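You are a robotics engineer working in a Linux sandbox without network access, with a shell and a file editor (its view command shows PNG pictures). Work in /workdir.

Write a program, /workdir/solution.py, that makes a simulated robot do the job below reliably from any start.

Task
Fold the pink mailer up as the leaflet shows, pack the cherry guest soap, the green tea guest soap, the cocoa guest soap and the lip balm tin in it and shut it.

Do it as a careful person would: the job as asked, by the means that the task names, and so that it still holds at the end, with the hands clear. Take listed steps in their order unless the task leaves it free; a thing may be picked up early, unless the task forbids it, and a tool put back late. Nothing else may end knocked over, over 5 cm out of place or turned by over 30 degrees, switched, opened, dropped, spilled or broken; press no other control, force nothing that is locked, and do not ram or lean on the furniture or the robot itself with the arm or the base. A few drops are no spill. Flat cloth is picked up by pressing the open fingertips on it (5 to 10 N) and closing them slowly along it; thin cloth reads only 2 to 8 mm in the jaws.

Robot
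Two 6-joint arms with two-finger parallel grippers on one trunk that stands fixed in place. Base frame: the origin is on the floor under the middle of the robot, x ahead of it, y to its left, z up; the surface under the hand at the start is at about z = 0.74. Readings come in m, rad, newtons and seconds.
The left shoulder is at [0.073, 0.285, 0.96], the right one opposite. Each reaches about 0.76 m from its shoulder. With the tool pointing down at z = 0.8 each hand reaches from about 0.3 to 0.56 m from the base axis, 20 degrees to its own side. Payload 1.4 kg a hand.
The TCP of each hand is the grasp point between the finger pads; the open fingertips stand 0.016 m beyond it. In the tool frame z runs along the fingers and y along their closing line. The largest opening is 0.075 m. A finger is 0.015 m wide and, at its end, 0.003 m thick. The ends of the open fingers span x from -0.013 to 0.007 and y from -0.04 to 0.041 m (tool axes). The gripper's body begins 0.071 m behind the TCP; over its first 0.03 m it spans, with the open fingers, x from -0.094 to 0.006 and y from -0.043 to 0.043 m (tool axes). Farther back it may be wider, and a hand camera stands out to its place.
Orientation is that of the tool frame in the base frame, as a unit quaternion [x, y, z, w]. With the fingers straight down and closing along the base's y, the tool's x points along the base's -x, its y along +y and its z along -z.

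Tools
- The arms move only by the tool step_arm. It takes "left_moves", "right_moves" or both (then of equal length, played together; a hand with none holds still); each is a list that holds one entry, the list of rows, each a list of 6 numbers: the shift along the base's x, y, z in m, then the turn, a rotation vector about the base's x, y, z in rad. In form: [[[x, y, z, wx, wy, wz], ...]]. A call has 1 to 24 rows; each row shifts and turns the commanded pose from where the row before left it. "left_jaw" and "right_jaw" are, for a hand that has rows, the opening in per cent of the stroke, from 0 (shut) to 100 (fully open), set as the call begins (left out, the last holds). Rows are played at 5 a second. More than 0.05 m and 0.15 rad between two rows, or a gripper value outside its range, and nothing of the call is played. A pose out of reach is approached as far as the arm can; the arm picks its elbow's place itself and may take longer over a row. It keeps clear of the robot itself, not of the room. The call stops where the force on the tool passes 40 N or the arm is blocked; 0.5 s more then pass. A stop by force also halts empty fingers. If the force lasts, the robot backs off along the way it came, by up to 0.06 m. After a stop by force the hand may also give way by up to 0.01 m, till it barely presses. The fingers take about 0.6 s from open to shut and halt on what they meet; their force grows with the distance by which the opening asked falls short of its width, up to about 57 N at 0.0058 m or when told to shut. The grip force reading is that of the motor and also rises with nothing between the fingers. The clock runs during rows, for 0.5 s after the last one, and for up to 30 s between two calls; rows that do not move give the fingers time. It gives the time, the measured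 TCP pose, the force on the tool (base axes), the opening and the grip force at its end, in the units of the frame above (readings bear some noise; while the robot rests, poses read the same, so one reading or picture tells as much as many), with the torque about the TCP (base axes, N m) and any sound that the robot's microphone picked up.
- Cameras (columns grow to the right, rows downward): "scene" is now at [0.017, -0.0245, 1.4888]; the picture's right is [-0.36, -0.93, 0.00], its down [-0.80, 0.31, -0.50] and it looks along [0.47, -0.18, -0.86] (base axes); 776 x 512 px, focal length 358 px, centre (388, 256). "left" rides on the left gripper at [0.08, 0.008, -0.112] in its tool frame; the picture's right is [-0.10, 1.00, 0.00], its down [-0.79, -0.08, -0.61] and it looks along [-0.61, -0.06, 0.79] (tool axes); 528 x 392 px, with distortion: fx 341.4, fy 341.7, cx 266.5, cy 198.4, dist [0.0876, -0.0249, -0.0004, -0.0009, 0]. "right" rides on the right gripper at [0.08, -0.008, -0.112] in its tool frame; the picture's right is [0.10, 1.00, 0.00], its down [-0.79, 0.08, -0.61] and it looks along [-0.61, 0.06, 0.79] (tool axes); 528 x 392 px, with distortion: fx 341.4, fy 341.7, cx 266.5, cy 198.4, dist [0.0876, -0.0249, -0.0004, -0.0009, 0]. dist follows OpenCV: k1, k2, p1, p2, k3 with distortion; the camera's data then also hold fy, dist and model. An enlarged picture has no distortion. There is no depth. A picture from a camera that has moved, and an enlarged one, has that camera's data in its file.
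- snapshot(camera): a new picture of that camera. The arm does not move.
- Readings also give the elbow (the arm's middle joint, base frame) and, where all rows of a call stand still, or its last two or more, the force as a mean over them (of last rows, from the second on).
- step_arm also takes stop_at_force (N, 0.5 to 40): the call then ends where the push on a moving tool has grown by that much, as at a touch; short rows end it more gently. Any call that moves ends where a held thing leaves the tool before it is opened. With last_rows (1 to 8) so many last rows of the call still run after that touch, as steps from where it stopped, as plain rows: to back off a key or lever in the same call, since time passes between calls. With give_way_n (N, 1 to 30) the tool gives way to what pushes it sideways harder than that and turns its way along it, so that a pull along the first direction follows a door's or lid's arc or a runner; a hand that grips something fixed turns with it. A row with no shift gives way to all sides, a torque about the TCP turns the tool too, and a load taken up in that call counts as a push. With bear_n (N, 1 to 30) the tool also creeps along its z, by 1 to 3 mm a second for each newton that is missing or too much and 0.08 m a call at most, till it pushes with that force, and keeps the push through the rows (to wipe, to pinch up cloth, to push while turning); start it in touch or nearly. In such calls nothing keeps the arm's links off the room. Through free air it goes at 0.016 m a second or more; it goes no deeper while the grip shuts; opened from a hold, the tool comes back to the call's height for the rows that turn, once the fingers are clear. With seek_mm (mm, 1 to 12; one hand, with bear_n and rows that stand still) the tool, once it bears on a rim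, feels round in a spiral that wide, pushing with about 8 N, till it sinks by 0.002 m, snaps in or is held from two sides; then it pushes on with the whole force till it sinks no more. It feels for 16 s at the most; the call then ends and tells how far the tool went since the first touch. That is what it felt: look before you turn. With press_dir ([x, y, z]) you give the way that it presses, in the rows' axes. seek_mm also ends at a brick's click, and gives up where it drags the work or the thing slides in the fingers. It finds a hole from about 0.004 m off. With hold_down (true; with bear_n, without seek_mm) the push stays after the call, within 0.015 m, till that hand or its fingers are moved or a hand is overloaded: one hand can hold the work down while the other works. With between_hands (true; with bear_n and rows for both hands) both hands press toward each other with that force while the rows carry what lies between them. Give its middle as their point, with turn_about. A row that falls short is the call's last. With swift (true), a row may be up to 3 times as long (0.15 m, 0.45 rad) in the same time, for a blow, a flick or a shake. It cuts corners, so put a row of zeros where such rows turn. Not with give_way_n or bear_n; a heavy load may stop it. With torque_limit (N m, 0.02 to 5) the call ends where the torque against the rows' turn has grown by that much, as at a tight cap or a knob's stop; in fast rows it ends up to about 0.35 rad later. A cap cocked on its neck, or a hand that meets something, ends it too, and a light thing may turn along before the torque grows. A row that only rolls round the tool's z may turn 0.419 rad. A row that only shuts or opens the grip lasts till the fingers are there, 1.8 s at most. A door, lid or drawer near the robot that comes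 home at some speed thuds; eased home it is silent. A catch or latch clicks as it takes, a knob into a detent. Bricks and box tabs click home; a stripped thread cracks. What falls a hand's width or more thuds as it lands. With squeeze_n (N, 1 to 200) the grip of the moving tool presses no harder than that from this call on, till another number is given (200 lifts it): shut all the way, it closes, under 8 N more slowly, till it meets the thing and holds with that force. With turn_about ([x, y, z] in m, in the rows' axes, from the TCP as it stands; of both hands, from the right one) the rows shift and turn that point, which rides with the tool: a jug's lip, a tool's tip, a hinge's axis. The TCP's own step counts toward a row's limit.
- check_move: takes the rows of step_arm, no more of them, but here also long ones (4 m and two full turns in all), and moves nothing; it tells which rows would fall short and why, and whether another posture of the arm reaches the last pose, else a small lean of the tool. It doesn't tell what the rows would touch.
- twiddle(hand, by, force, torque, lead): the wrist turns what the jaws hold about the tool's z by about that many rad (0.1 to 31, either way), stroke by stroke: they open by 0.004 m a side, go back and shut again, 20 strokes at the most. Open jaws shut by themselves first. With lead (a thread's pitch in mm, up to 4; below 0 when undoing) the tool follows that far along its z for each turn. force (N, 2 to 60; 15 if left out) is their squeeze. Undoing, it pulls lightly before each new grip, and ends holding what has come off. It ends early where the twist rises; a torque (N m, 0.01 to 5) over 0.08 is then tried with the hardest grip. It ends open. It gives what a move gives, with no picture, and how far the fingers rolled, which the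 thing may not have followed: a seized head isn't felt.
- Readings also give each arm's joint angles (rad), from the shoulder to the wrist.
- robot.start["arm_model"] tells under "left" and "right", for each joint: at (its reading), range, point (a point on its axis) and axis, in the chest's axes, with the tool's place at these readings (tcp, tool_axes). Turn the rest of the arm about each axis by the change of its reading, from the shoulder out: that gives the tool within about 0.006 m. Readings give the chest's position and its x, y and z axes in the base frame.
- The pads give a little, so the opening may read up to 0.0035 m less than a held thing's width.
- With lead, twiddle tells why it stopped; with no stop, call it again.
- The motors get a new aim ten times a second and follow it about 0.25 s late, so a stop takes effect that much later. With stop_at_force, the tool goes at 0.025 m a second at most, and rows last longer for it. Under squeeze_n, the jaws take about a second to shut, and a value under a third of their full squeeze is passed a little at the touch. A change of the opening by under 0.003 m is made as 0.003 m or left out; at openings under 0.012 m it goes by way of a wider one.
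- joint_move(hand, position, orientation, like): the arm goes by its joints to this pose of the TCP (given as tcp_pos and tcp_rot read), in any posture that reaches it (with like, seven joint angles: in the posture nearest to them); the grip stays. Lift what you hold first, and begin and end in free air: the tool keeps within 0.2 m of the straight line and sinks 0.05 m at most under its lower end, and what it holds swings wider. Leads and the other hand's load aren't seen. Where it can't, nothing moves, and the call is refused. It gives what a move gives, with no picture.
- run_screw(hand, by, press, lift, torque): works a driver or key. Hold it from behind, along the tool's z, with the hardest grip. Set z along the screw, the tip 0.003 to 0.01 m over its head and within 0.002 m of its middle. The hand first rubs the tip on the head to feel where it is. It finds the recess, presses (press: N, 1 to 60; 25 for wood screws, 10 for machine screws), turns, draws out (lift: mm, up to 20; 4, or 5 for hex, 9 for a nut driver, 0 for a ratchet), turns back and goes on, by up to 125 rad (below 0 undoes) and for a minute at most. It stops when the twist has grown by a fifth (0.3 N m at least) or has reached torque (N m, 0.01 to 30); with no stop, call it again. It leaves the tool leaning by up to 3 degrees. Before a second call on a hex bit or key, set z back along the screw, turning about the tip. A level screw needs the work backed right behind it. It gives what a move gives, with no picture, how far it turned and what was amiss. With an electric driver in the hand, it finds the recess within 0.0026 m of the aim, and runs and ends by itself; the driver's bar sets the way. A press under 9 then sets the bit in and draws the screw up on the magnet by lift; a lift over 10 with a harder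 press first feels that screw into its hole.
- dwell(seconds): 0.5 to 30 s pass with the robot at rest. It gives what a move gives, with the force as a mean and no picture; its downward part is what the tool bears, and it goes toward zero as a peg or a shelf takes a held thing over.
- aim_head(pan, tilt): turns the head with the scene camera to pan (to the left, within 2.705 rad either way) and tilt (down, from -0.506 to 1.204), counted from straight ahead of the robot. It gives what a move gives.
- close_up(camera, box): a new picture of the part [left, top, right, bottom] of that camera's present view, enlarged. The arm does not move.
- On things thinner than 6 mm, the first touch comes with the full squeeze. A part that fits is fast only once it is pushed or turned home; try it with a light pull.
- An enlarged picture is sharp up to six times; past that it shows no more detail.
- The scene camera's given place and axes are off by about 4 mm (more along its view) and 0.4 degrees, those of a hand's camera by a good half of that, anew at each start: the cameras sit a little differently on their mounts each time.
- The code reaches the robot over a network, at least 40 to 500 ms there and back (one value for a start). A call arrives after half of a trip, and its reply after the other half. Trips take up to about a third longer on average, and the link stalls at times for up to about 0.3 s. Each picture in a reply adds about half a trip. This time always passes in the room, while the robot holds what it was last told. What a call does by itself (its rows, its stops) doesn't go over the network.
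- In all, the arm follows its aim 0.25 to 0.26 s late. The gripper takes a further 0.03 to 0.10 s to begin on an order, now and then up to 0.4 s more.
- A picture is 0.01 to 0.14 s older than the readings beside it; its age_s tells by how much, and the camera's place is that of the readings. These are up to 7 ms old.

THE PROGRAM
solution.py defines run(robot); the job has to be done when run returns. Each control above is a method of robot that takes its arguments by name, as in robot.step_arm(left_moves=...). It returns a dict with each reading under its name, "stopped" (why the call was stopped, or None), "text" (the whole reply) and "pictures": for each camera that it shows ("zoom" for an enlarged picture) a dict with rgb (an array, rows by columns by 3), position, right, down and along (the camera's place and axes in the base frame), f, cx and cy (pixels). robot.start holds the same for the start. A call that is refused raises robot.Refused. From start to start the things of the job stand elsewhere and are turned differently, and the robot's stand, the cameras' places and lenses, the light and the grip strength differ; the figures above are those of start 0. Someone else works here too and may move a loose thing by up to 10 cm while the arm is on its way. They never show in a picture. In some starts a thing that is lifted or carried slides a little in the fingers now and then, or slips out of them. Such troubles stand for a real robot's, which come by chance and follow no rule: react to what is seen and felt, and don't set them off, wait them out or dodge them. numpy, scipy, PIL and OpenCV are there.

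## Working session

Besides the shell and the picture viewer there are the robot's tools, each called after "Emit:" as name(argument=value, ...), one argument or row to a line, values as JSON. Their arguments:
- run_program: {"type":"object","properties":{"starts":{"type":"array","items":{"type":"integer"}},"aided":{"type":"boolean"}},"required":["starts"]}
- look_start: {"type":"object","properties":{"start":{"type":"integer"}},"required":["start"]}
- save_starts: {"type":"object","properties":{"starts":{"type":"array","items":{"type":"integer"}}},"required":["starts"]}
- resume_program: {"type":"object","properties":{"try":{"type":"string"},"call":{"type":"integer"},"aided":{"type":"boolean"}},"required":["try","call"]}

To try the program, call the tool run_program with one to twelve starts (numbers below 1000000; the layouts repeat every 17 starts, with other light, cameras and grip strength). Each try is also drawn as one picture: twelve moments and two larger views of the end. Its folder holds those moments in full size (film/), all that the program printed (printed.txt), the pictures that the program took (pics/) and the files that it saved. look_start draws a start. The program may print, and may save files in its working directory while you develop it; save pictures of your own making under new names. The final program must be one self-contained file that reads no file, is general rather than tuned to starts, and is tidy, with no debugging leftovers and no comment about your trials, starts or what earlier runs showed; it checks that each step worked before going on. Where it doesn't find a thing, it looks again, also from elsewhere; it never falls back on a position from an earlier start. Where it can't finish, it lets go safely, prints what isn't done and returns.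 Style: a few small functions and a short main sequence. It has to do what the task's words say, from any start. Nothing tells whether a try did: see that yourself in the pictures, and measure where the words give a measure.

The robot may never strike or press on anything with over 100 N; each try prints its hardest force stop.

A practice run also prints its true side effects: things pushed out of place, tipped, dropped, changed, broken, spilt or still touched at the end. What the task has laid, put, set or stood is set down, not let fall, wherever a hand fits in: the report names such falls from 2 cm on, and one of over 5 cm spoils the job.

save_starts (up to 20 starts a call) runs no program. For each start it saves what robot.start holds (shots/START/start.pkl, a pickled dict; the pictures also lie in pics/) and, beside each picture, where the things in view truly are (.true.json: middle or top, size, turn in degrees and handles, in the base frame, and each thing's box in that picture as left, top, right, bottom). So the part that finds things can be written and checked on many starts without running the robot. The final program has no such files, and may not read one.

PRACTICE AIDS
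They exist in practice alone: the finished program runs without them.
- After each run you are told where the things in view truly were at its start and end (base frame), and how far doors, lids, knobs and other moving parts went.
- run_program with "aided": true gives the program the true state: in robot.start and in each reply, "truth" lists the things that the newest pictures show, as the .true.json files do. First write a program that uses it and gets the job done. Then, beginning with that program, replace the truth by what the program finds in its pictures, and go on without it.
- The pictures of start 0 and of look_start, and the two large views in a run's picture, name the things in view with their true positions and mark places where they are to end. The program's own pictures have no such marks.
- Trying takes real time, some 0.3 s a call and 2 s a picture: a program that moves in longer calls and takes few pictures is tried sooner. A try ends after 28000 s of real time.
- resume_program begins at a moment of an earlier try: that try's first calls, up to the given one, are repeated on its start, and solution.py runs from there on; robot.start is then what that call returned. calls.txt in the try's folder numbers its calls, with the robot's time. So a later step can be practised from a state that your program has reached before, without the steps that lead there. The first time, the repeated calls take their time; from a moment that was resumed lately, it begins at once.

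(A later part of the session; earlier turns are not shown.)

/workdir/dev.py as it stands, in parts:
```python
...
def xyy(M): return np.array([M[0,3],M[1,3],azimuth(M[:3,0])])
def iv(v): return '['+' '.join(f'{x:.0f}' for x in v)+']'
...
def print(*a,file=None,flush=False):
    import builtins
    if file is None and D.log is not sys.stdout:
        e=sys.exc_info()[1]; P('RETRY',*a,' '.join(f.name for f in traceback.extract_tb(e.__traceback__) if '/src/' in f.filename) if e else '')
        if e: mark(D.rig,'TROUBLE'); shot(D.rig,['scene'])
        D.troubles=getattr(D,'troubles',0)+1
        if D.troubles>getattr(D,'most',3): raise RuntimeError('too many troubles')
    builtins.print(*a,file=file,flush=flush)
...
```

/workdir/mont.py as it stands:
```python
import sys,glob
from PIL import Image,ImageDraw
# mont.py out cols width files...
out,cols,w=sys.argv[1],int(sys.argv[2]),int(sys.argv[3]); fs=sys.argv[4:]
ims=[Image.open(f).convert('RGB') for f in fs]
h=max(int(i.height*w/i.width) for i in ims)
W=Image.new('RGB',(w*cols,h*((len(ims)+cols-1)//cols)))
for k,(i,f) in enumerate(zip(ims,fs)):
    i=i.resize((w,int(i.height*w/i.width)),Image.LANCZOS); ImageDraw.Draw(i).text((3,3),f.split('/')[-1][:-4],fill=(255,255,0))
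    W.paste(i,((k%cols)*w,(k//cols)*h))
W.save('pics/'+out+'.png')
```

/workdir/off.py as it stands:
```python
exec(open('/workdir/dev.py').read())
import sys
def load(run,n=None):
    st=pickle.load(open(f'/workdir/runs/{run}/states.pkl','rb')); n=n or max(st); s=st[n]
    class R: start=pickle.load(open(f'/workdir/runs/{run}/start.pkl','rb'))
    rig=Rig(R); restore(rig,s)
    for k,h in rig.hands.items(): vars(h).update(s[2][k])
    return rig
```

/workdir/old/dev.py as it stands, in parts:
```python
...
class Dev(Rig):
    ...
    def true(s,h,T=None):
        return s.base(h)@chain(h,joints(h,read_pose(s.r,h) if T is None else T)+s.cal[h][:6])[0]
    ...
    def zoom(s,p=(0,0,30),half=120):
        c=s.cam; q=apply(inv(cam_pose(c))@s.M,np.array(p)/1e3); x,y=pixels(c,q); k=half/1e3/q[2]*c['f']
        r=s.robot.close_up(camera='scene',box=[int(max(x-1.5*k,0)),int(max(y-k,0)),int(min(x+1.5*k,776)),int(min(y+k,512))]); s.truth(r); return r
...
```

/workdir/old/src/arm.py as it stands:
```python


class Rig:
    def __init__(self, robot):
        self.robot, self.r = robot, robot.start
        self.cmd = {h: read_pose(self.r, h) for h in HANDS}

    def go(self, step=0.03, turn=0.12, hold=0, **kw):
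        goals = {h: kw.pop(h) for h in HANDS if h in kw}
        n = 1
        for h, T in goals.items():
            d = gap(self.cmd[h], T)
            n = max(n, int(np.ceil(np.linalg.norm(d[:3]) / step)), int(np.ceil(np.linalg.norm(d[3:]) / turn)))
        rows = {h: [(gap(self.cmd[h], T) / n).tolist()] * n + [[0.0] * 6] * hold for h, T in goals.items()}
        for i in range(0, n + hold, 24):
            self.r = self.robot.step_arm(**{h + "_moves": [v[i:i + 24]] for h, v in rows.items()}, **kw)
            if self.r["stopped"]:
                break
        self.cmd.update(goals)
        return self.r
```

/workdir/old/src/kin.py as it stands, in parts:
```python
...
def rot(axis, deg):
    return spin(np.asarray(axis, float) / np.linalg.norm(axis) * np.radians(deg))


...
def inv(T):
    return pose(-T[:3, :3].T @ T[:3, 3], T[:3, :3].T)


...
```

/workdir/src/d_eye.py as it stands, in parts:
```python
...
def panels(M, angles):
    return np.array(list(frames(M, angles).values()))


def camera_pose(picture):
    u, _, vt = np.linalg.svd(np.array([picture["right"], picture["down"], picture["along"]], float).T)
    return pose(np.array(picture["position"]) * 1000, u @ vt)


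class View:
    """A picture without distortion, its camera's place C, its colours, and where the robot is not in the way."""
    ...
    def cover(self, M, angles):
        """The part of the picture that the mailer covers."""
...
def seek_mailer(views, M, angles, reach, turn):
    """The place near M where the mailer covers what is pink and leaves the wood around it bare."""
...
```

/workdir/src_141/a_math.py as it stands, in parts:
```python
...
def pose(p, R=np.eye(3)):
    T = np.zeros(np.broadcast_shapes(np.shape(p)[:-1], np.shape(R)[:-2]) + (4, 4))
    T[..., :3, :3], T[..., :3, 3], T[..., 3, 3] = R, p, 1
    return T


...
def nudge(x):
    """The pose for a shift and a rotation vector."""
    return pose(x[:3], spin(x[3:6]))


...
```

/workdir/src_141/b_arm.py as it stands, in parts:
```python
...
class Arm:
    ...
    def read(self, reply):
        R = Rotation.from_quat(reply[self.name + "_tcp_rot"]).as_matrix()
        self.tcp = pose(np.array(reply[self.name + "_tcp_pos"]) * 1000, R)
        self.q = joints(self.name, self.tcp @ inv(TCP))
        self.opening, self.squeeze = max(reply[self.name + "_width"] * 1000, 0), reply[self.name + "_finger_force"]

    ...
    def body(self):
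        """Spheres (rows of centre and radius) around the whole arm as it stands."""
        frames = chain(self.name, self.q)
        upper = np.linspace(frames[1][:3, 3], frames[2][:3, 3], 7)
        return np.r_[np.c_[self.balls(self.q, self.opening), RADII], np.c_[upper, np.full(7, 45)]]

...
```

View /workdir/pics/m.png

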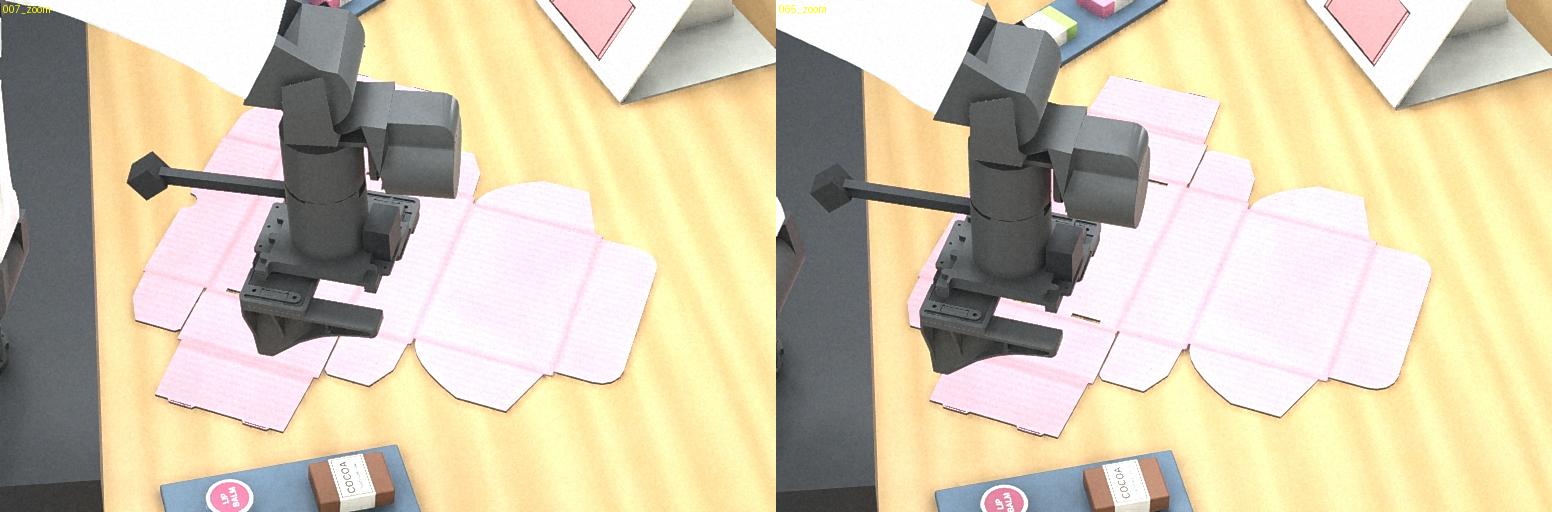

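```bash
cd /workdir; cat off.py; cat > t1.py <<'E'
exec(open('/workdir/dev.py').read())
import json
from PIL import Image
def pic(f):
    j=json.load(open(f+'.json')); j['rgb']=np.array(Image.open(f+'.png').convert('RGB')); return j
class R: pass
for run_,mk,fs in (('142_start4',54,('007','065')),('142_start4',108,('075','130')),('142_start12',None,('007','063'))):
    st=pickle.load(open(f'runs/{run_}/states.pkl','rb')); print(list(st)[:6])
    mk=mk or list(st)[1]
    r=R(); r.start=pickle.load(open(f'runs/{run_}/start.pkl','rb')); rig=Rig(r); s=st[mk]
    vars(rig).update(s[0])
    for n,h in rig.hands.items(): vars(h).update(s[2][n])
    balls=np.concatenate([h.body() for h in rig.hands.values()])
    print(xyy(rig.M))
    for f in fs:
        v=View(pic(f'runs/{run_}/pics/{f}_zoom'),rig.scene,balls)
        near=seek_mailer([v],rig.M,{},50,10)[0]
        x,cov,count,share=fit(MAILER,[v],[v.pink],lambda x: panels(v.C@inv(v.C@nudge(x))@near,{}),np.repeat((12,.012),3),(24,16,10,6,3,2,2))
        print(f,xyy(near),x[:3],np.degrees(x[3:]),count,round(share,2),inv(inv(near)@v.C@nudge(x))[:3,3], (v.C@inv(v.C@nudge(x))@near)[:3,3])
        cv2.imwrite(f'pics/p{run_[-1]}{f}.png',np.uint8(np.dstack([v.pink,v.clear*.5,v.wood*.5])*255))
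E
python3 t1.py
```

```text
exec(open('/workdir/dev.py').read())
import sys
def load(run,n=None):
    st=pickle.load(open(f'/workdir/runs/{run}/states.pkl','rb')); n=n or max(st); s=st[n]
    class R: start=pickle.load(open(f'/workdir/runs/{run}/start.pkl','rb'))
    rig=Rig(R); restore(rig,s)
    for k,h in rig.hands.items(): vars(h).update(s[2][k])
    return rig
[0, 54, 57, 108, 111, 163]
[370.8 -61.5 -25.4]
007 [376.3 -60.3 -25. ] [14.6 -4.5 10.8] [-0.1 -0.4 -0.8] 113 0.44 [  52.4   94.5 1827.3] [373.2 -68.7 746.6]
065 [379.4 -70.1 -25. ] [18.9  0.2  3.9] [-0.2 -0.4 -0.9] 118 0.39 [  52.6   94.4 1827. ] [373.4 -68.9 746.9]
[0, 54, 57, 108, 111, 163]
[370.1 -61.  -25.3]
075 [377.1 -73.3 -23.3] [ 8.2 -7.   0.5] [-0.5 -0.2 -1.8] 74 0.24 [  50.8   94.3 1828.7] [371.8 -67.4 745.8]
130 [375.1 -68.1 -24.9] [18.9  1.1  5. ] [-0.1 -0.6 -1. ] 116 0.39 [  52.9   94.4 1827. ] [373.6 -68.9 746.8]
[0, 50, 53, 103, 135, 152]
[318.3  44.5 -41.7]
007 [337.   39.9 -43.3] [-5.7 -5.9 10.4] [-0.1  0.3  0.3] 125 0.77 [ -86.1  129.7 1373.3] [327.4  34.8 741.6]
063 [333.7  40.2 -44.1] [-10.5  -2.2  10.3] [-0.1  0.5  0.6] 119 0.73 [ -87.4  129.4 1370.6] [324.7  34.6 742.9]
```

```bash
cd /workdir; python3 mont.py m 2 776 pics/p4007.png pics/p4065.png runs/142_start12/pics/007_zoom.png runs/142_start12/pics/063_zoom.png
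```

```text
(no output)
```

View /workdir/pics/m.png

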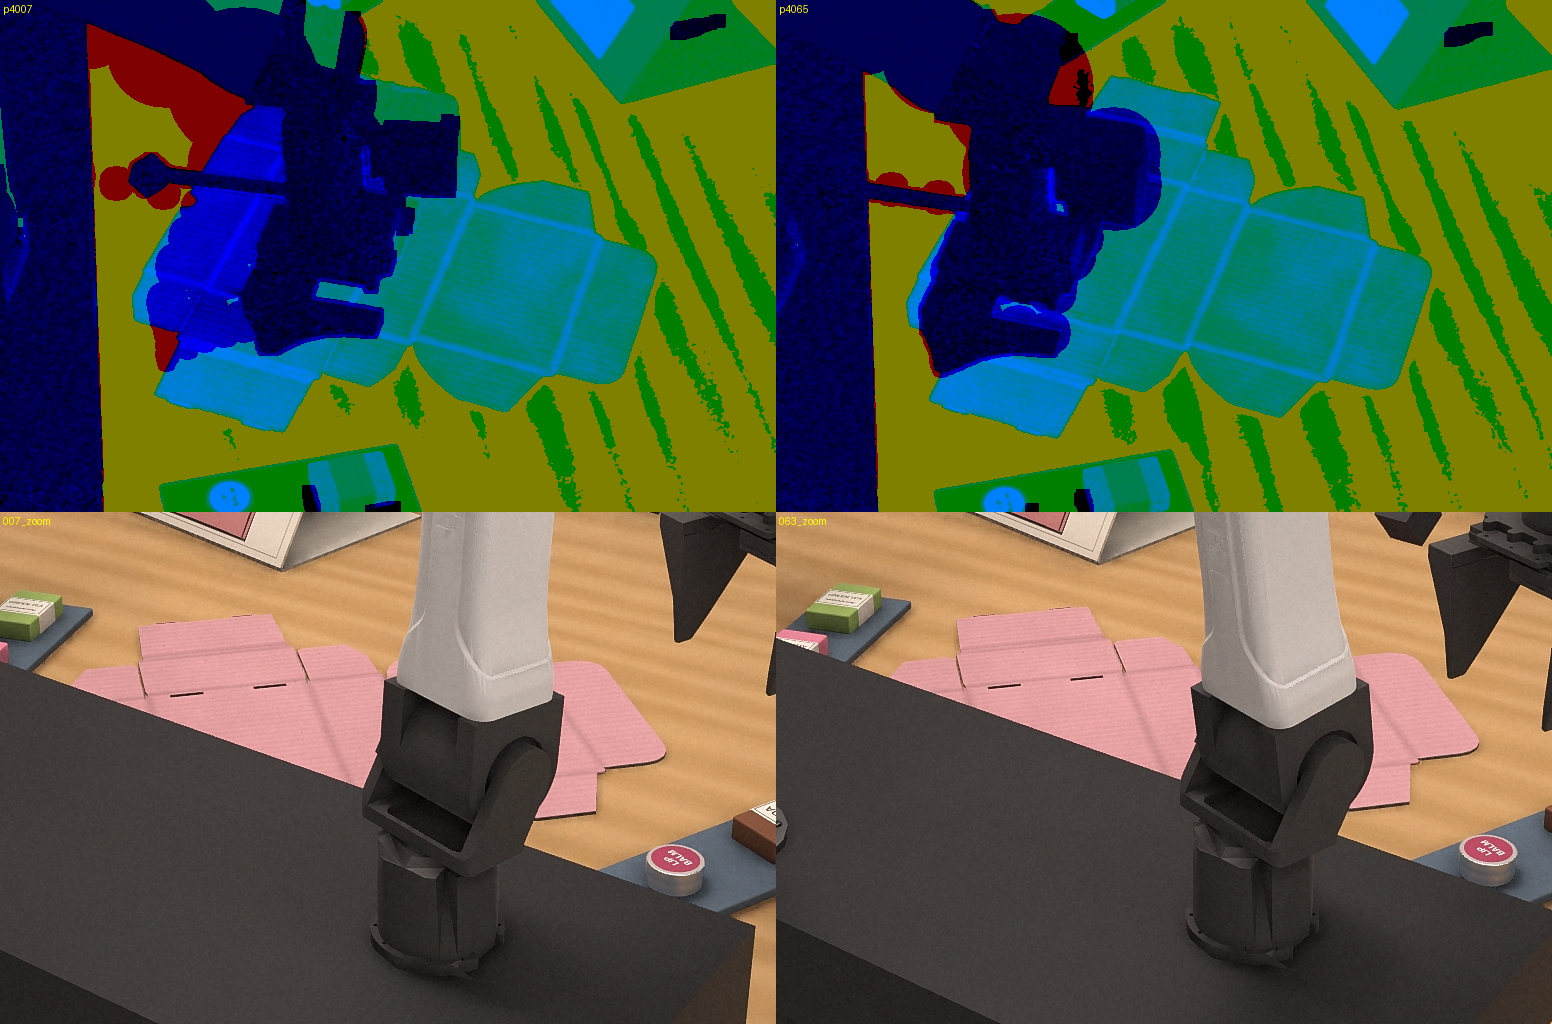

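```bash
cd /workdir; ls shots | sort -n | tr '\n' ' '; ls shots/4 shots/4/pics
```

```text
0 1 2 3 4 5 6 7 8 9 10 11 12 13 14 15 16 shots/4:
pics
start.pkl

shots/4/pics:
000_left.json
000_left.png
000_left.true.json
000_right.json
000_right.png
000_right.true.json
000_scene.json
000_scene.png
000_scene.true.json
```

Emit:
save_starts(
  starts=[100,101,102,103,104,105,106,107,108,109,110,111,112,113,114,115,116,117,118,119],
)

```text
shots/100: start.pkl, pics/000_scene.true.json, pics/000_right.true.json, pics/000_left.true.json
shots/101: start.pkl, pics/000_scene.true.json, pics/000_right.true.json, pics/000_left.true.json
shots/102: start.pkl, pics/000_scene.true.json, pics/000_right.true.json, pics/000_left.true.json
shots/103: start.pkl, pics/000_scene.true.json, pics/000_right.true.json, pics/000_left.true.json
shots/104: start.pkl, pics/000_scene.true.json, pics/000_right.true.json, pics/000_left.true.json
shots/105: start.pkl, pics/000_scene.true.json, pics/000_right.true.json, pics/000_left.true.json
shots/106: start.pkl, pics/000_scene.true.json, pics/000_right.true.json, pics/000_left.true.json
shots/107: start.pkl, pics/000_scene.true.json, pics/000_right.true.json, pics/000_left.true.json
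shots/108: start.pkl, pics/000_scene.true.json, pics/000_right.true.json, pics/000_left.true.json
shots/109: start.pkl, pics/000_scene.true.json, pics/000_right.true.json, pics/000_left.true.json
shots/110: start.pkl, pics/000_scene.true.json, pics/000_right.true.json, pics/000_left.true.json
shots/111: start.pkl, pics/000_scene.true.json, pics/000_right.true.json, pics/000_left.true.json
shots/112: start.pkl, pics/000_scene.true.json, pics/000_right.true.json, pics/000_left.true.json
shots/113: start.pkl, pics/000_scene.true.json, pics/000_right.true.json, pics/000_left.true.json
shots/114: start.pkl, pics/000_scene.true.json, pics/000_right.true.json, pics/000_left.true.json
shots/115: start.pkl, pics/000_scene.true.json, pics/000_right.true.json, pics/000_left.true.json
shots/116: start.pkl, pics/000_scene.true.json, pics/000_right.true.json, pics/000_left.true.json
shots/117: start.pkl, pics/000_scene.true.json, pics/000_right.true.json, pics/000_left.true.json
shots/118: start.pkl, pics/000_scene.true.json, pics/000_right.true.json, pics/000_left.true.json
shots/119: start.pkl, pics/000_scene.true.json, pics/000_right.true.json, pics/000_left.true.json
```

Emit:
save_starts(
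  starts=[120,121,122,123,124,125,126,127,128,129,130,131,132,133,134,135,136,137,138,139],
)

```text
shots/120: start.pkl, pics/000_scene.true.json, pics/000_right.true.json, pics/000_left.true.json
shots/121: start.pkl, pics/000_scene.true.json, pics/000_right.true.json, pics/000_left.true.json
shots/122: start.pkl, pics/000_scene.true.json, pics/000_right.true.json, pics/000_left.true.json
shots/123: start.pkl, pics/000_scene.true.json, pics/000_right.true.json, pics/000_left.true.json
shots/124: start.pkl, pics/000_scene.true.json, pics/000_right.true.json, pics/000_left.true.json
shots/125: start.pkl, pics/000_scene.true.json, pics/000_right.true.json, pics/000_left.true.json
shots/126: start.pkl, pics/000_scene.true.json, pics/000_right.true.json, pics/000_left.true.json
shots/127: start.pkl, pics/000_scene.true.json, pics/000_right.true.json, pics/000_left.true.json
shots/128: start.pkl, pics/000_scene.true.json, pics/000_right.true.json, pics/000_left.true.json
shots/129: start.pkl, pics/000_scene.true.json, pics/000_right.true.json, pics/000_left.true.json
shots/130: start.pkl, pics/000_scene.true.json, pics/000_right.true.json, pics/000_left.true.json
shots/131: start.pkl, pics/000_scene.true.json, pics/000_right.true.json, pics/000_left.true.json
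shots/132: start.pkl, pics/000_scene.true.json, pics/000_right.true.json, pics/000_left.true.json
shots/133: start.pkl, pics/000_scene.true.json, pics/000_right.true.json, pics/000_left.true.json
shots/134: start.pkl, pics/000_scene.true.json, pics/000_right.true.json, pics/000_left.true.json
shots/135: start.pkl, pics/000_scene.true.json, pics/000_right.true.json, pics/000_left.true.json
shots/136: start.pkl, pics/000_scene.true.json, pics/000_right.true.json, pics/000_left.true.json
shots/137: start.pkl, pics/000_scene.true.json, pics/000_right.true.json, pics/000_left.true.json
shots/138: start.pkl, pics/000_scene.true.json, pics/000_right.true.json, pics/000_left.true.json
shots/139: start.pkl, pics/000_scene.true.json, pics/000_right.true.json, pics/000_left.true.json
```

Emit:
save_starts(
  starts=[140,141,142,143,144,145,146,147,148,149,150,151,152,153,154,155,156,157,158,159],
)

```text
shots/140: start.pkl, pics/000_scene.true.json, pics/000_right.true.json, pics/000_left.true.json
shots/141: start.pkl, pics/000_scene.true.json, pics/000_right.true.json, pics/000_left.true.json
shots/142: start.pkl, pics/000_scene.true.json, pics/000_right.true.json, pics/000_left.true.json
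shots/143: start.pkl, pics/000_scene.true.json, pics/000_right.true.json, pics/000_left.true.json
shots/144: start.pkl, pics/000_scene.true.json, pics/000_right.true.json, pics/000_left.true.json
shots/145: start.pkl, pics/000_scene.true.json, pics/000_right.true.json, pics/000_left.true.json
shots/146: start.pkl, pics/000_scene.true.json, pics/000_right.true.json, pics/000_left.true.json
shots/147: start.pkl, pics/000_scene.true.json, pics/000_right.true.json, pics/000_left.true.json
shots/148: start.pkl, pics/000_scene.true.json, pics/000_right.true.json, pics/000_left.true.json
shots/149: start.pkl, pics/000_scene.true.json, pics/000_right.true.json, pics/000_left.true.json
shots/150: start.pkl, pics/000_scene.true.json, pics/000_right.true.json, pics/000_left.true.json
shots/151: start.pkl, pics/000_scene.true.json, pics/000_right.true.json, pics/000_left.true.json
shots/152: start.pkl, pics/000_scene.true.json, pics/000_right.true.json, pics/000_left.true.json
shots/153: start.pkl, pics/000_scene.true.json, pics/000_right.true.json, pics/000_left.true.json
shots/154: start.pkl, pics/000_scene.true.json, pics/000_right.true.json, pics/000_left.true.json
shots/155: start.pkl, pics/000_scene.true.json, pics/000_right.true.json, pics/000_left.true.json
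shots/156: start.pkl, pics/000_scene.true.json, pics/000_right.true.json, pics/000_left.true.json
shots/157: start.pkl, pics/000_scene.true.json, pics/000_right.true.json, pics/000_left.true.json
shots/158: start.pkl, pics/000_scene.true.json, pics/000_right.true.json, pics/000_left.true.json
shots/159: start.pkl, pics/000_scene.true.json, pics/000_right.true.json, pics/000_left.true.json
```

```bash
cd /workdir; cat > t2.py <<'E'
exec(open('/workdir/dev.py').read())
import json
rows=[]
for s in [*range(17),*range(100,160)]:
    st=pickle.load(open(f'shots/{s}/start.pkl','rb'))
    tr=json.load(open(f'shots/{s}/pics/000_scene.true.json'))
    tr=tr if isinstance(tr,list) else tr.get('things',tr)
    m=[t for t in tr if t['name']=='pink mailer'][0]
    M=pose([m['centre'][0]*1e3,m['centre'][1]*1e3,740],rot(Z,m['yaw']+90))
    o=f'{s:3d} L{s%17:2d} {iv(xyy(M))}'
    for cam in ('scene','left','right'):
        p=st['pictures'][cam]; v=View(p,camera_pose(p),np.zeros((0,4)))
        cov=cv2.erode(v.cover(M,{}),np.ones((9,9)))>0
        sel=cov&(v.red+v.blue>0.04)&(v.red>v.blue)
        w=v.wood>0
        if sel.sum()<100: o+=f' | {cam[0]} none'; continue
        rgb=np.median(p['rgb'][sel],0); wr=np.median(p['rgb'][w],0)
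        q=np.percentile((v.red+v.blue)[sel],[10,50])
        rows.append((s,cam,*q,*rgb,*wr))
        if q[1]<0.33: o+=f' | {cam[0]} {q[0]:.2f} {q[1]:.2f} pink{iv(rgb)} wood{iv(wr)}'
    print(o)
pickle.dump(rows,open('cs.pkl','wb'))
E
python3 t2.py
```

```text
  0 L 0 [461 -183 -6] | l 0.30 0.32 pink[179 134 140] wood[153 125 86] | r 0.30 0.32 pink[181 134 140] wood[166 134 91]
  1 L 1 [461 47 22] | l 0.32 0.33 pink[196 148 159] wood[177 146 101] | r 0.29 0.32 pink[183 136 147] wood[167 136 98]
  2 L 2 [305 -45 -18] | l 0.31 0.32 pink[208 152 154] wood[208 165 109] | r 0.30 0.32 pink[236 175 177] wood[223 179 119]
  3 L 3 [432 -198 16] | l 0.30 0.32 pink[209 151 152] wood[186 147 97] | r 0.31 0.32 pink[203 151 156] wood[184 149 101]
  4 L 4 [362 -65 -26] | s 0.30 0.33 pink[236 182 195] wood[224 189 134] | l 0.30 0.31 pink[223 165 173] wood[205 167 119] | r 0.29 0.31 pink[231 172 186] wood[225 182 131]
  5 L 5 [294 -122 0] | s 0.31 0.33 pink[200 148 156] wood[188 151 105] | l 0.30 0.32 pink[215 161 175] wood[212 173 124] | r 0.31 0.32 pink[223 170 185] wood[190 157 114]
  6 L 6 [466 -187 -2] | l 0.27 0.32 pink[189 138 142] wood[161 128 85] | r 0.07 0.33 pink[239 176 185] wood[212 170 117]
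  7 L 7 [300 -36 -20] | r 0.31 0.33 pink[215 153 161] wood[193 151 104]
  8 L 8 [317 -68 5] | l 0.31 0.33 pink[220 158 164] wood[220 172 117] | r 0.31 0.33 pink[193 142 148] wood[190 153 103]
  9 L 9 [384 -77 22] | l 0.31 0.33 pink[222 150 151] wood[212 157 104] | r 0.31 0.33 pink[204 138 135] wood[187 139 89]
 10 L10 [471 -100 -24] | s 0.30 0.33 pink[170 132 152] wood[148 125 95] | l 0.17 0.32 pink[171 128 142] wood[160 132 96] | r 0.30 0.32 pink[176 134 151] wood[164 136 102]
 11 L11 [396 -42 -25] | s 0.26 0.32 pink[181 143 158] wood[165 142 104] | l 0.30 0.32 pink[199 149 163] wood[180 147 108] | r 0.31 0.32 pink[188 140 150] wood[163 133 94]
 12 L12 [326 39 -43] | r 0.32 0.33 pink[192 133 133] wood[186 140 91]
 13 L13 [373 -160 4] | l 0.30 0.33 pink[211 157 168] wood[194 158 111]
 14 L14 [412 -109 -19] | l 0.31 0.33 pink[183 134 132] wood[164 133 85]
 15 L15 [446 -94 28] | s 0.30 0.32 pink[176 129 137] wood[157 125 87] | l 0.29 0.32 pink[207 150 153] wood[189 150 102] | r 0.31 0.33 pink[217 161 174] wood[195 157 112]
 16 L16 [442 -138 -4] | s 0.30 0.33 pink[193 142 149] wood[169 136 94] | l 0.28 0.32 pink[197 147 150] wood[171 138 93] | r 0.28 0.32 pink[230 178 187] wood[198 166 115]
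100 L15 [446 -94 28] | l 0.31 0.32 pink[180 134 141] wood[164 133 92]
101 L16 [442 -138 -4] | s 0.32 0.33 pink[185 134 142] wood[164 129 89] | l 0.26 0.32 pink[193 134 134] wood[182 137 90] | r 0.31 0.32 pink[187 138 145] wood[166 134 93]
102 L 0 [461 -183 -6] | l 0.29 0.32 pink[189 130 135] wood[156 116 80] | r 0.31 0.32 pink[215 156 163] wood[192 153 107]
103 L 1 [461 47 22] | s 0.30 0.33 pink[201 139 143] wood[179 135 91] | l 0.30 0.32 pink[210 152 159] wood[198 156 108] | r 0.14 0.31 pink[211 149 151] wood[204 156 105]
104 L 2 [305 -45 -18]
105 L 3 [432 -198 16] | r 0.29 0.33 pink[175 130 134] wood[163 133 90]
106 L 4 [362 -65 -26] | l 0.30 0.32 pink[212 161 169] wood[193 162 115] | r 0.30 0.32 pink[208 153 159] wood[195 156 107]
107 L 5 [294 -122 0] | l 0.31 0.33 pink[222 161 170] wood[206 162 113] | r 0.31 0.32 pink[192 141 151] wood[171 138 97]
108 L 6 [466 -187 -2] | l none | r 0.24 0.33 pink[183 128 130] wood[177 135 89]
109 L 7 [300 -36 -20] | s 0.28 0.33 pink[177 130 138] wood[176 141 98] | l 0.30 0.31 pink[227 171 181] wood[228 187 133] | r 0.29 0.31 pink[191 139 142] wood[193 152 103]
110 L 8 [317 -68 5] | r 0.31 0.33 pink[211 146 159] wood[203 153 109]
111 L 9 [384 -77 22] | l 0.28 0.31 pink[251 188 192] wood[215 174 119] | r 0.30 0.32 pink[209 152 155] wood[187 150 101]
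112 L10 [471 -100 -24] | s 0.30 0.31 pink[201 163 174] wood[186 163 116] | l 0.08 0.10 pink[255 244 235] wood[255 224 146] | r 0.27 0.29 pink[237 184 194] wood[211 176 127]
113 L11 [396 -42 -25] | s 0.26 0.33 pink[170 127 136] wood[161 132 93] | l 0.31 0.32 pink[204 152 162] wood[187 153 109] | r 0.31 0.33 pink[182 139 151] wood[167 139 99]
114 L12 [326 39 -43]
115 L13 [373 -160 4] | l 0.30 0.33 pink[183 139 153] wood[174 144 104]
116 L14 [412 -109 -19]
117 L15 [446 -94 28] | l 0.30 0.32 pink[188 137 145] wood[166 131 92] | r 0.26 0.31 pink[230 173 183] wood[198 160 111]
118 L16 [442 -138 -4] | l 0.29 0.32 pink[189 139 150] wood[166 134 95] | r 0.31 0.33 pink[191 135 142] wood[181 139 95]
119 L 0 [461 -183 -6] | s 0.31 0.33 pink[187 142 155] wood[163 135 96] | l 0.30 0.32 pink[199 150 161] wood[173 143 101] | r 0.29 0.32 pink[187 136 142] wood[163 130 90]
120 L 1 [461 47 22] | l 0.31 0.33 pink[190 144 151] wood[171 141 97] | r 0.29 0.32 pink[163 128 139] wood[139 119 85]
121 L 2 [305 -45 -18]
122 L 3 [432 -198 16] | l 0.13 0.31 pink[195 137 134] wood[172 130 83] | r 0.27 0.33 pink[217 153 151] wood[199 153 100]
123 L 4 [362 -65 -26] | l 0.31 0.33 pink[163 117 125] wood[150 118 83] | r 0.32 0.33 pink[200 140 149] wood[191 145 100]
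124 L 5 [294 -122 0] | r 0.31 0.33 pink[214 152 157] wood[207 160 108]
125 L 6 [466 -187 -2] | s 0.29 0.31 pink[191 150 176] wood[171 145 114] | l 0.07 0.14 pink[255 218 232] wood[221 174 125] | r 0.05 0.14 pink[94 82 80] wood[255 212 152]
126 L 7 [300 -36 -20]
127 L 8 [317 -68 5] | l 0.31 0.33 pink[220 148 144] wood[216 157 100]
128 L 9 [384 -77 22] | l 0.30 0.32 pink[211 148 151] wood[193 148 100] | r 0.28 0.30 pink[227 167 173] wood[198 154 106]
129 L10 [471 -100 -24] | l 0.30 0.32 pink[201 149 151] wood[173 139 93] | r 0.31 0.33 pink[220 159 163] wood[195 155 104]
130 L11 [396 -42 -25] | s 0.31 0.32 pink[214 159 170] wood[192 155 111] | l 0.30 0.31 pink[207 150 162] wood[187 148 108] | r 0.29 0.31 pink[176 129 144] wood[168 134 99]
131 L12 [326 39 -43] | s 0.27 0.32 pink[192 143 157] wood[179 146 107] | l 0.30 0.32 pink[215 153 163] wood[206 159 112] | r 0.30 0.32 pink[190 149 169] wood[181 155 117]
132 L13 [373 -160 4] | l 0.30 0.32 pink[207 142 143] wood[184 138 92] | r 0.29 0.31 pink[204 155 163] wood[190 156 108]
133 L14 [412 -109 -19]
134 L15 [446 -94 28] | l 0.29 0.31 pink[212 158 168] wood[186 150 107] | r 0.30 0.33 pink[195 141 149] wood[183 144 99]
135 L16 [442 -138 -4] | s 0.31 0.33 pink[180 137 145] wood[162 134 93] | l 0.28 0.32 pink[212 156 161] wood[184 148 101] | r 0.29 0.31 pink[213 157 160] wood[193 153 103]
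136 L 0 [461 -183 -6] | s 0.31 0.33 pink[212 159 167] wood[187 153 105] | l 0.30 0.32 pink[187 136 144] wood[164 131 92] | r 0.27 0.31 pink[192 151 163] wood[163 142 102]
137 L 1 [461 47 22] | l 0.30 0.32 pink[178 125 128] wood[161 124 83] | r 0.20 0.32 pink[218 159 162] wood[191 152 103]
138 L 2 [305 -45 -18]
139 L 3 [432 -198 16] | s 0.32 0.33 pink[196 143 152] wood[173 138 96] | l 0.13 0.22 pink[255 200 212] wood[228 181 130] | r 0.24 0.27 pink[254 205 225] wood[232 195 143]
140 L 4 [362 -65 -26] | s 0.30 0.33 pink[164 118 125] wood[149 117 81] | l 0.30 0.32 pink[223 159 167] wood[199 155 107] | r 0.30 0.33 pink[180 129 139] wood[155 121 84]
141 L 5 [294 -122 0] | r 0.31 0.33 pink[196 145 154] wood[190 153 106]
142 L 6 [466 -187 -2] | l none | r 0.08 0.32 pink[210 161 173] wood[187 155 111]
143 L 7 [300 -36 -20] | s 0.31 0.33 pink[189 136 144] wood[174 137 95] | l 0.30 0.32 pink[215 158 167] wood[203 162 113] | r 0.29 0.31 pink[249 186 197] wood[232 188 131]
144 L 8 [317 -68 5] | l 0.31 0.32 pink[184 143 154] wood[179 152 108] | r 0.31 0.32 pink[238 176 185] wood[220 177 122]
145 L 9 [384 -77 22] | l 0.30 0.32 pink[207 154 166] wood[204 165 120] | r 0.31 0.32 pink[213 152 164] wood[191 149 107]
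146 L10 [471 -100 -24] | s 0.31 0.33 pink[174 124 129] wood[154 119 81] | l 0.07 0.30 pink[237 179 190] wood[215 177 126] | r 0.30 0.32 pink[209 152 158] wood[174 140 96]
147 L11 [396 -42 -25] | s 0.27 0.33 pink[188 132 137] wood[177 136 93] | l 0.31 0.33 pink[206 146 149] wood[196 151 101] | r 0.30 0.32 pink[202 142 145] wood[196 150 99]
148 L12 [326 39 -43] | r 0.31 0.33 pink[181 134 148] wood[171 139 100]
149 L13 [373 -160 4]
150 L14 [412 -109 -19] | l 0.30 0.32 pink[214 151 144] wood[205 158 99] | r 0.31 0.32 pink[219 156 152] wood[218 169 107]
151 L15 [446 -94 28] | l 0.29 0.32 pink[208 151 158] wood[181 143 99] | r 0.30 0.32 pink[203 150 159] wood[181 145 100]
152 L16 [442 -138 -4] | l 0.28 0.31 pink[222 169 181] wood[196 162 116] | r 0.26 0.30 pink[222 159 168] wood[195 150 104]
153 L 0 [461 -183 -6] | s 0.26 0.33 pink[189 139 150] wood[166 133 94] | l 0.26 0.30 pink[210 147 151] wood[179 137 94] | r 0.27 0.30 pink[242 180 188] wood[215 174 122]
154 L 1 [461 47 22] | s 0.29 0.32 pink[212 148 153] wood[186 141 96] | l 0.24 0.30 pink[229 166 173] wood[204 161 114] | r 0.26 0.30 pink[218 161 168] wood[188 153 108]
155 L 2 [305 -45 -18]
156 L 3 [432 -198 16] | l 0.17 0.30 pink[209 154 159] wood[175 139 95] | r 0.30 0.32 pink[207 149 153] wood[198 156 106]
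157 L 4 [362 -65 -26] | l 0.31 0.33 pink[207 154 158] wood[196 158 106] | r 0.31 0.33 pink[198 145 148] wood[183 146 97]
158 L 5 [294 -122 0]
159 L 6 [466 -187 -2] | s 0.32 0.33 pink[196 143 155] wood[175 140 99] | l 0.30 0.32 pink[230 178 192] wood[198 167 119] | r 0.28 0.32 pink[208 152 157] wood[189 150 102]
```

```bash
cd /workdir; python3 - <<'E'
import numpy as np,cv2,glob,json
from PIL import Image
im=np.array(Image.open('runs/142_start4/pics/007_zoom.png').convert('RGB'))
for n,(x,y) in dict(lid=(520,290),tuck=(620,300),flap=(230,390),front=(200,220),wood=(600,430),wood2=(470,100),wood3=(700,380),white=(120,40),arm=(320,200)).items(): print(n,np.median(im[y-5:y+5,x-5:x+5].reshape(-1,3),0))
print(json.load(open('runs/142_start4/pics/007_zoom.json')))
# how often are zoom pictures clipped
import collections
for d in sorted(glob.glob('runs/142_start*')):
    fr=[]
    for f in sorted(glob.glob(d+'/pics/*zoom.png')):
        a=cv2.imread(f)[::4,::4]; fr.append(((a[...,2]>=252).mean(),a.shape[1]>150))
    fr=np.array(fr); print(d,len(fr),'hand clipped>10%:',((fr[:,0]>.1)&(fr[:,1]==0)).sum(),'/',(fr[:,1]==0).sum(),'scene:',((fr[:,0]>.1)&(fr[:,1]==1)).sum(),'/',(fr[:,1]==1).sum())
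E
```

```text
lid [255. 242. 254.]
tuck [255. 248. 255.]
flap [255. 232. 248.]
front [254. 229. 244.]
wood [254. 248. 184.]
wood2 [255. 237. 168.]
wood3 [255. 252. 185.]
white [254. 221. 162.]
arm [82. 82. 80.]
{'position': [0.1994, -1.3783, 2.0136], 'right': [0.9957, -0.0921, 0.0], 'down': [-0.0603, -0.6515, -0.7563], 'along': [0.0697, 0.753, -0.6543], 'f': 1967.9, 'cx': 255.1, 'cy': 134.3, 'age_s': 0.064}
runs/142_start0 130 hand clipped>10%: 0 / 82 scene: 0 / 48
runs/142_start1 130 hand clipped>10%: 0 / 80 scene: 0 / 50
runs/142_start10 113 hand clipped>10%: 0 / 73 scene: 0 / 40
runs/142_start11 112 hand clipped>10%: 0 / 72 scene: 0 / 40
runs/142_start12 142 hand clipped>10%: 1 / 96 scene: 0 / 46
runs/142_start14 128 hand clipped>10%: 0 / 80 scene: 0 / 48
runs/142_start15 138 hand clipped>10%: 1 / 87 scene: 0 / 51
runs/142_start16 148 hand clipped>10%: 0 / 89 scene: 0 / 59
runs/142_start4 104 hand clipped>10%: 37 / 88 scene: 16 / 16
runs/142_start6 110 hand clipped>10%: 0 / 63 scene: 0 / 47
runs/142_start7 149 hand clipped>10%: 0 / 90 scene: 0 / 59
runs/142_start9 169 hand clipped>10%: 2 / 109 scene: 0 / 60
```

```bash
cd /workdir; d=runs/142_start4/pics; python3 mont.py m 5 310 $d/000_scene.png $d/000_left.png $d/00[126]_zoom.png $d/0[1-6]?_zoom.png; python3 - <<'E'
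from PIL import Image
i=Image.open('/workdir/pics/m.png'); print(i.size)
E
```

```text
(1550, 1380)
```

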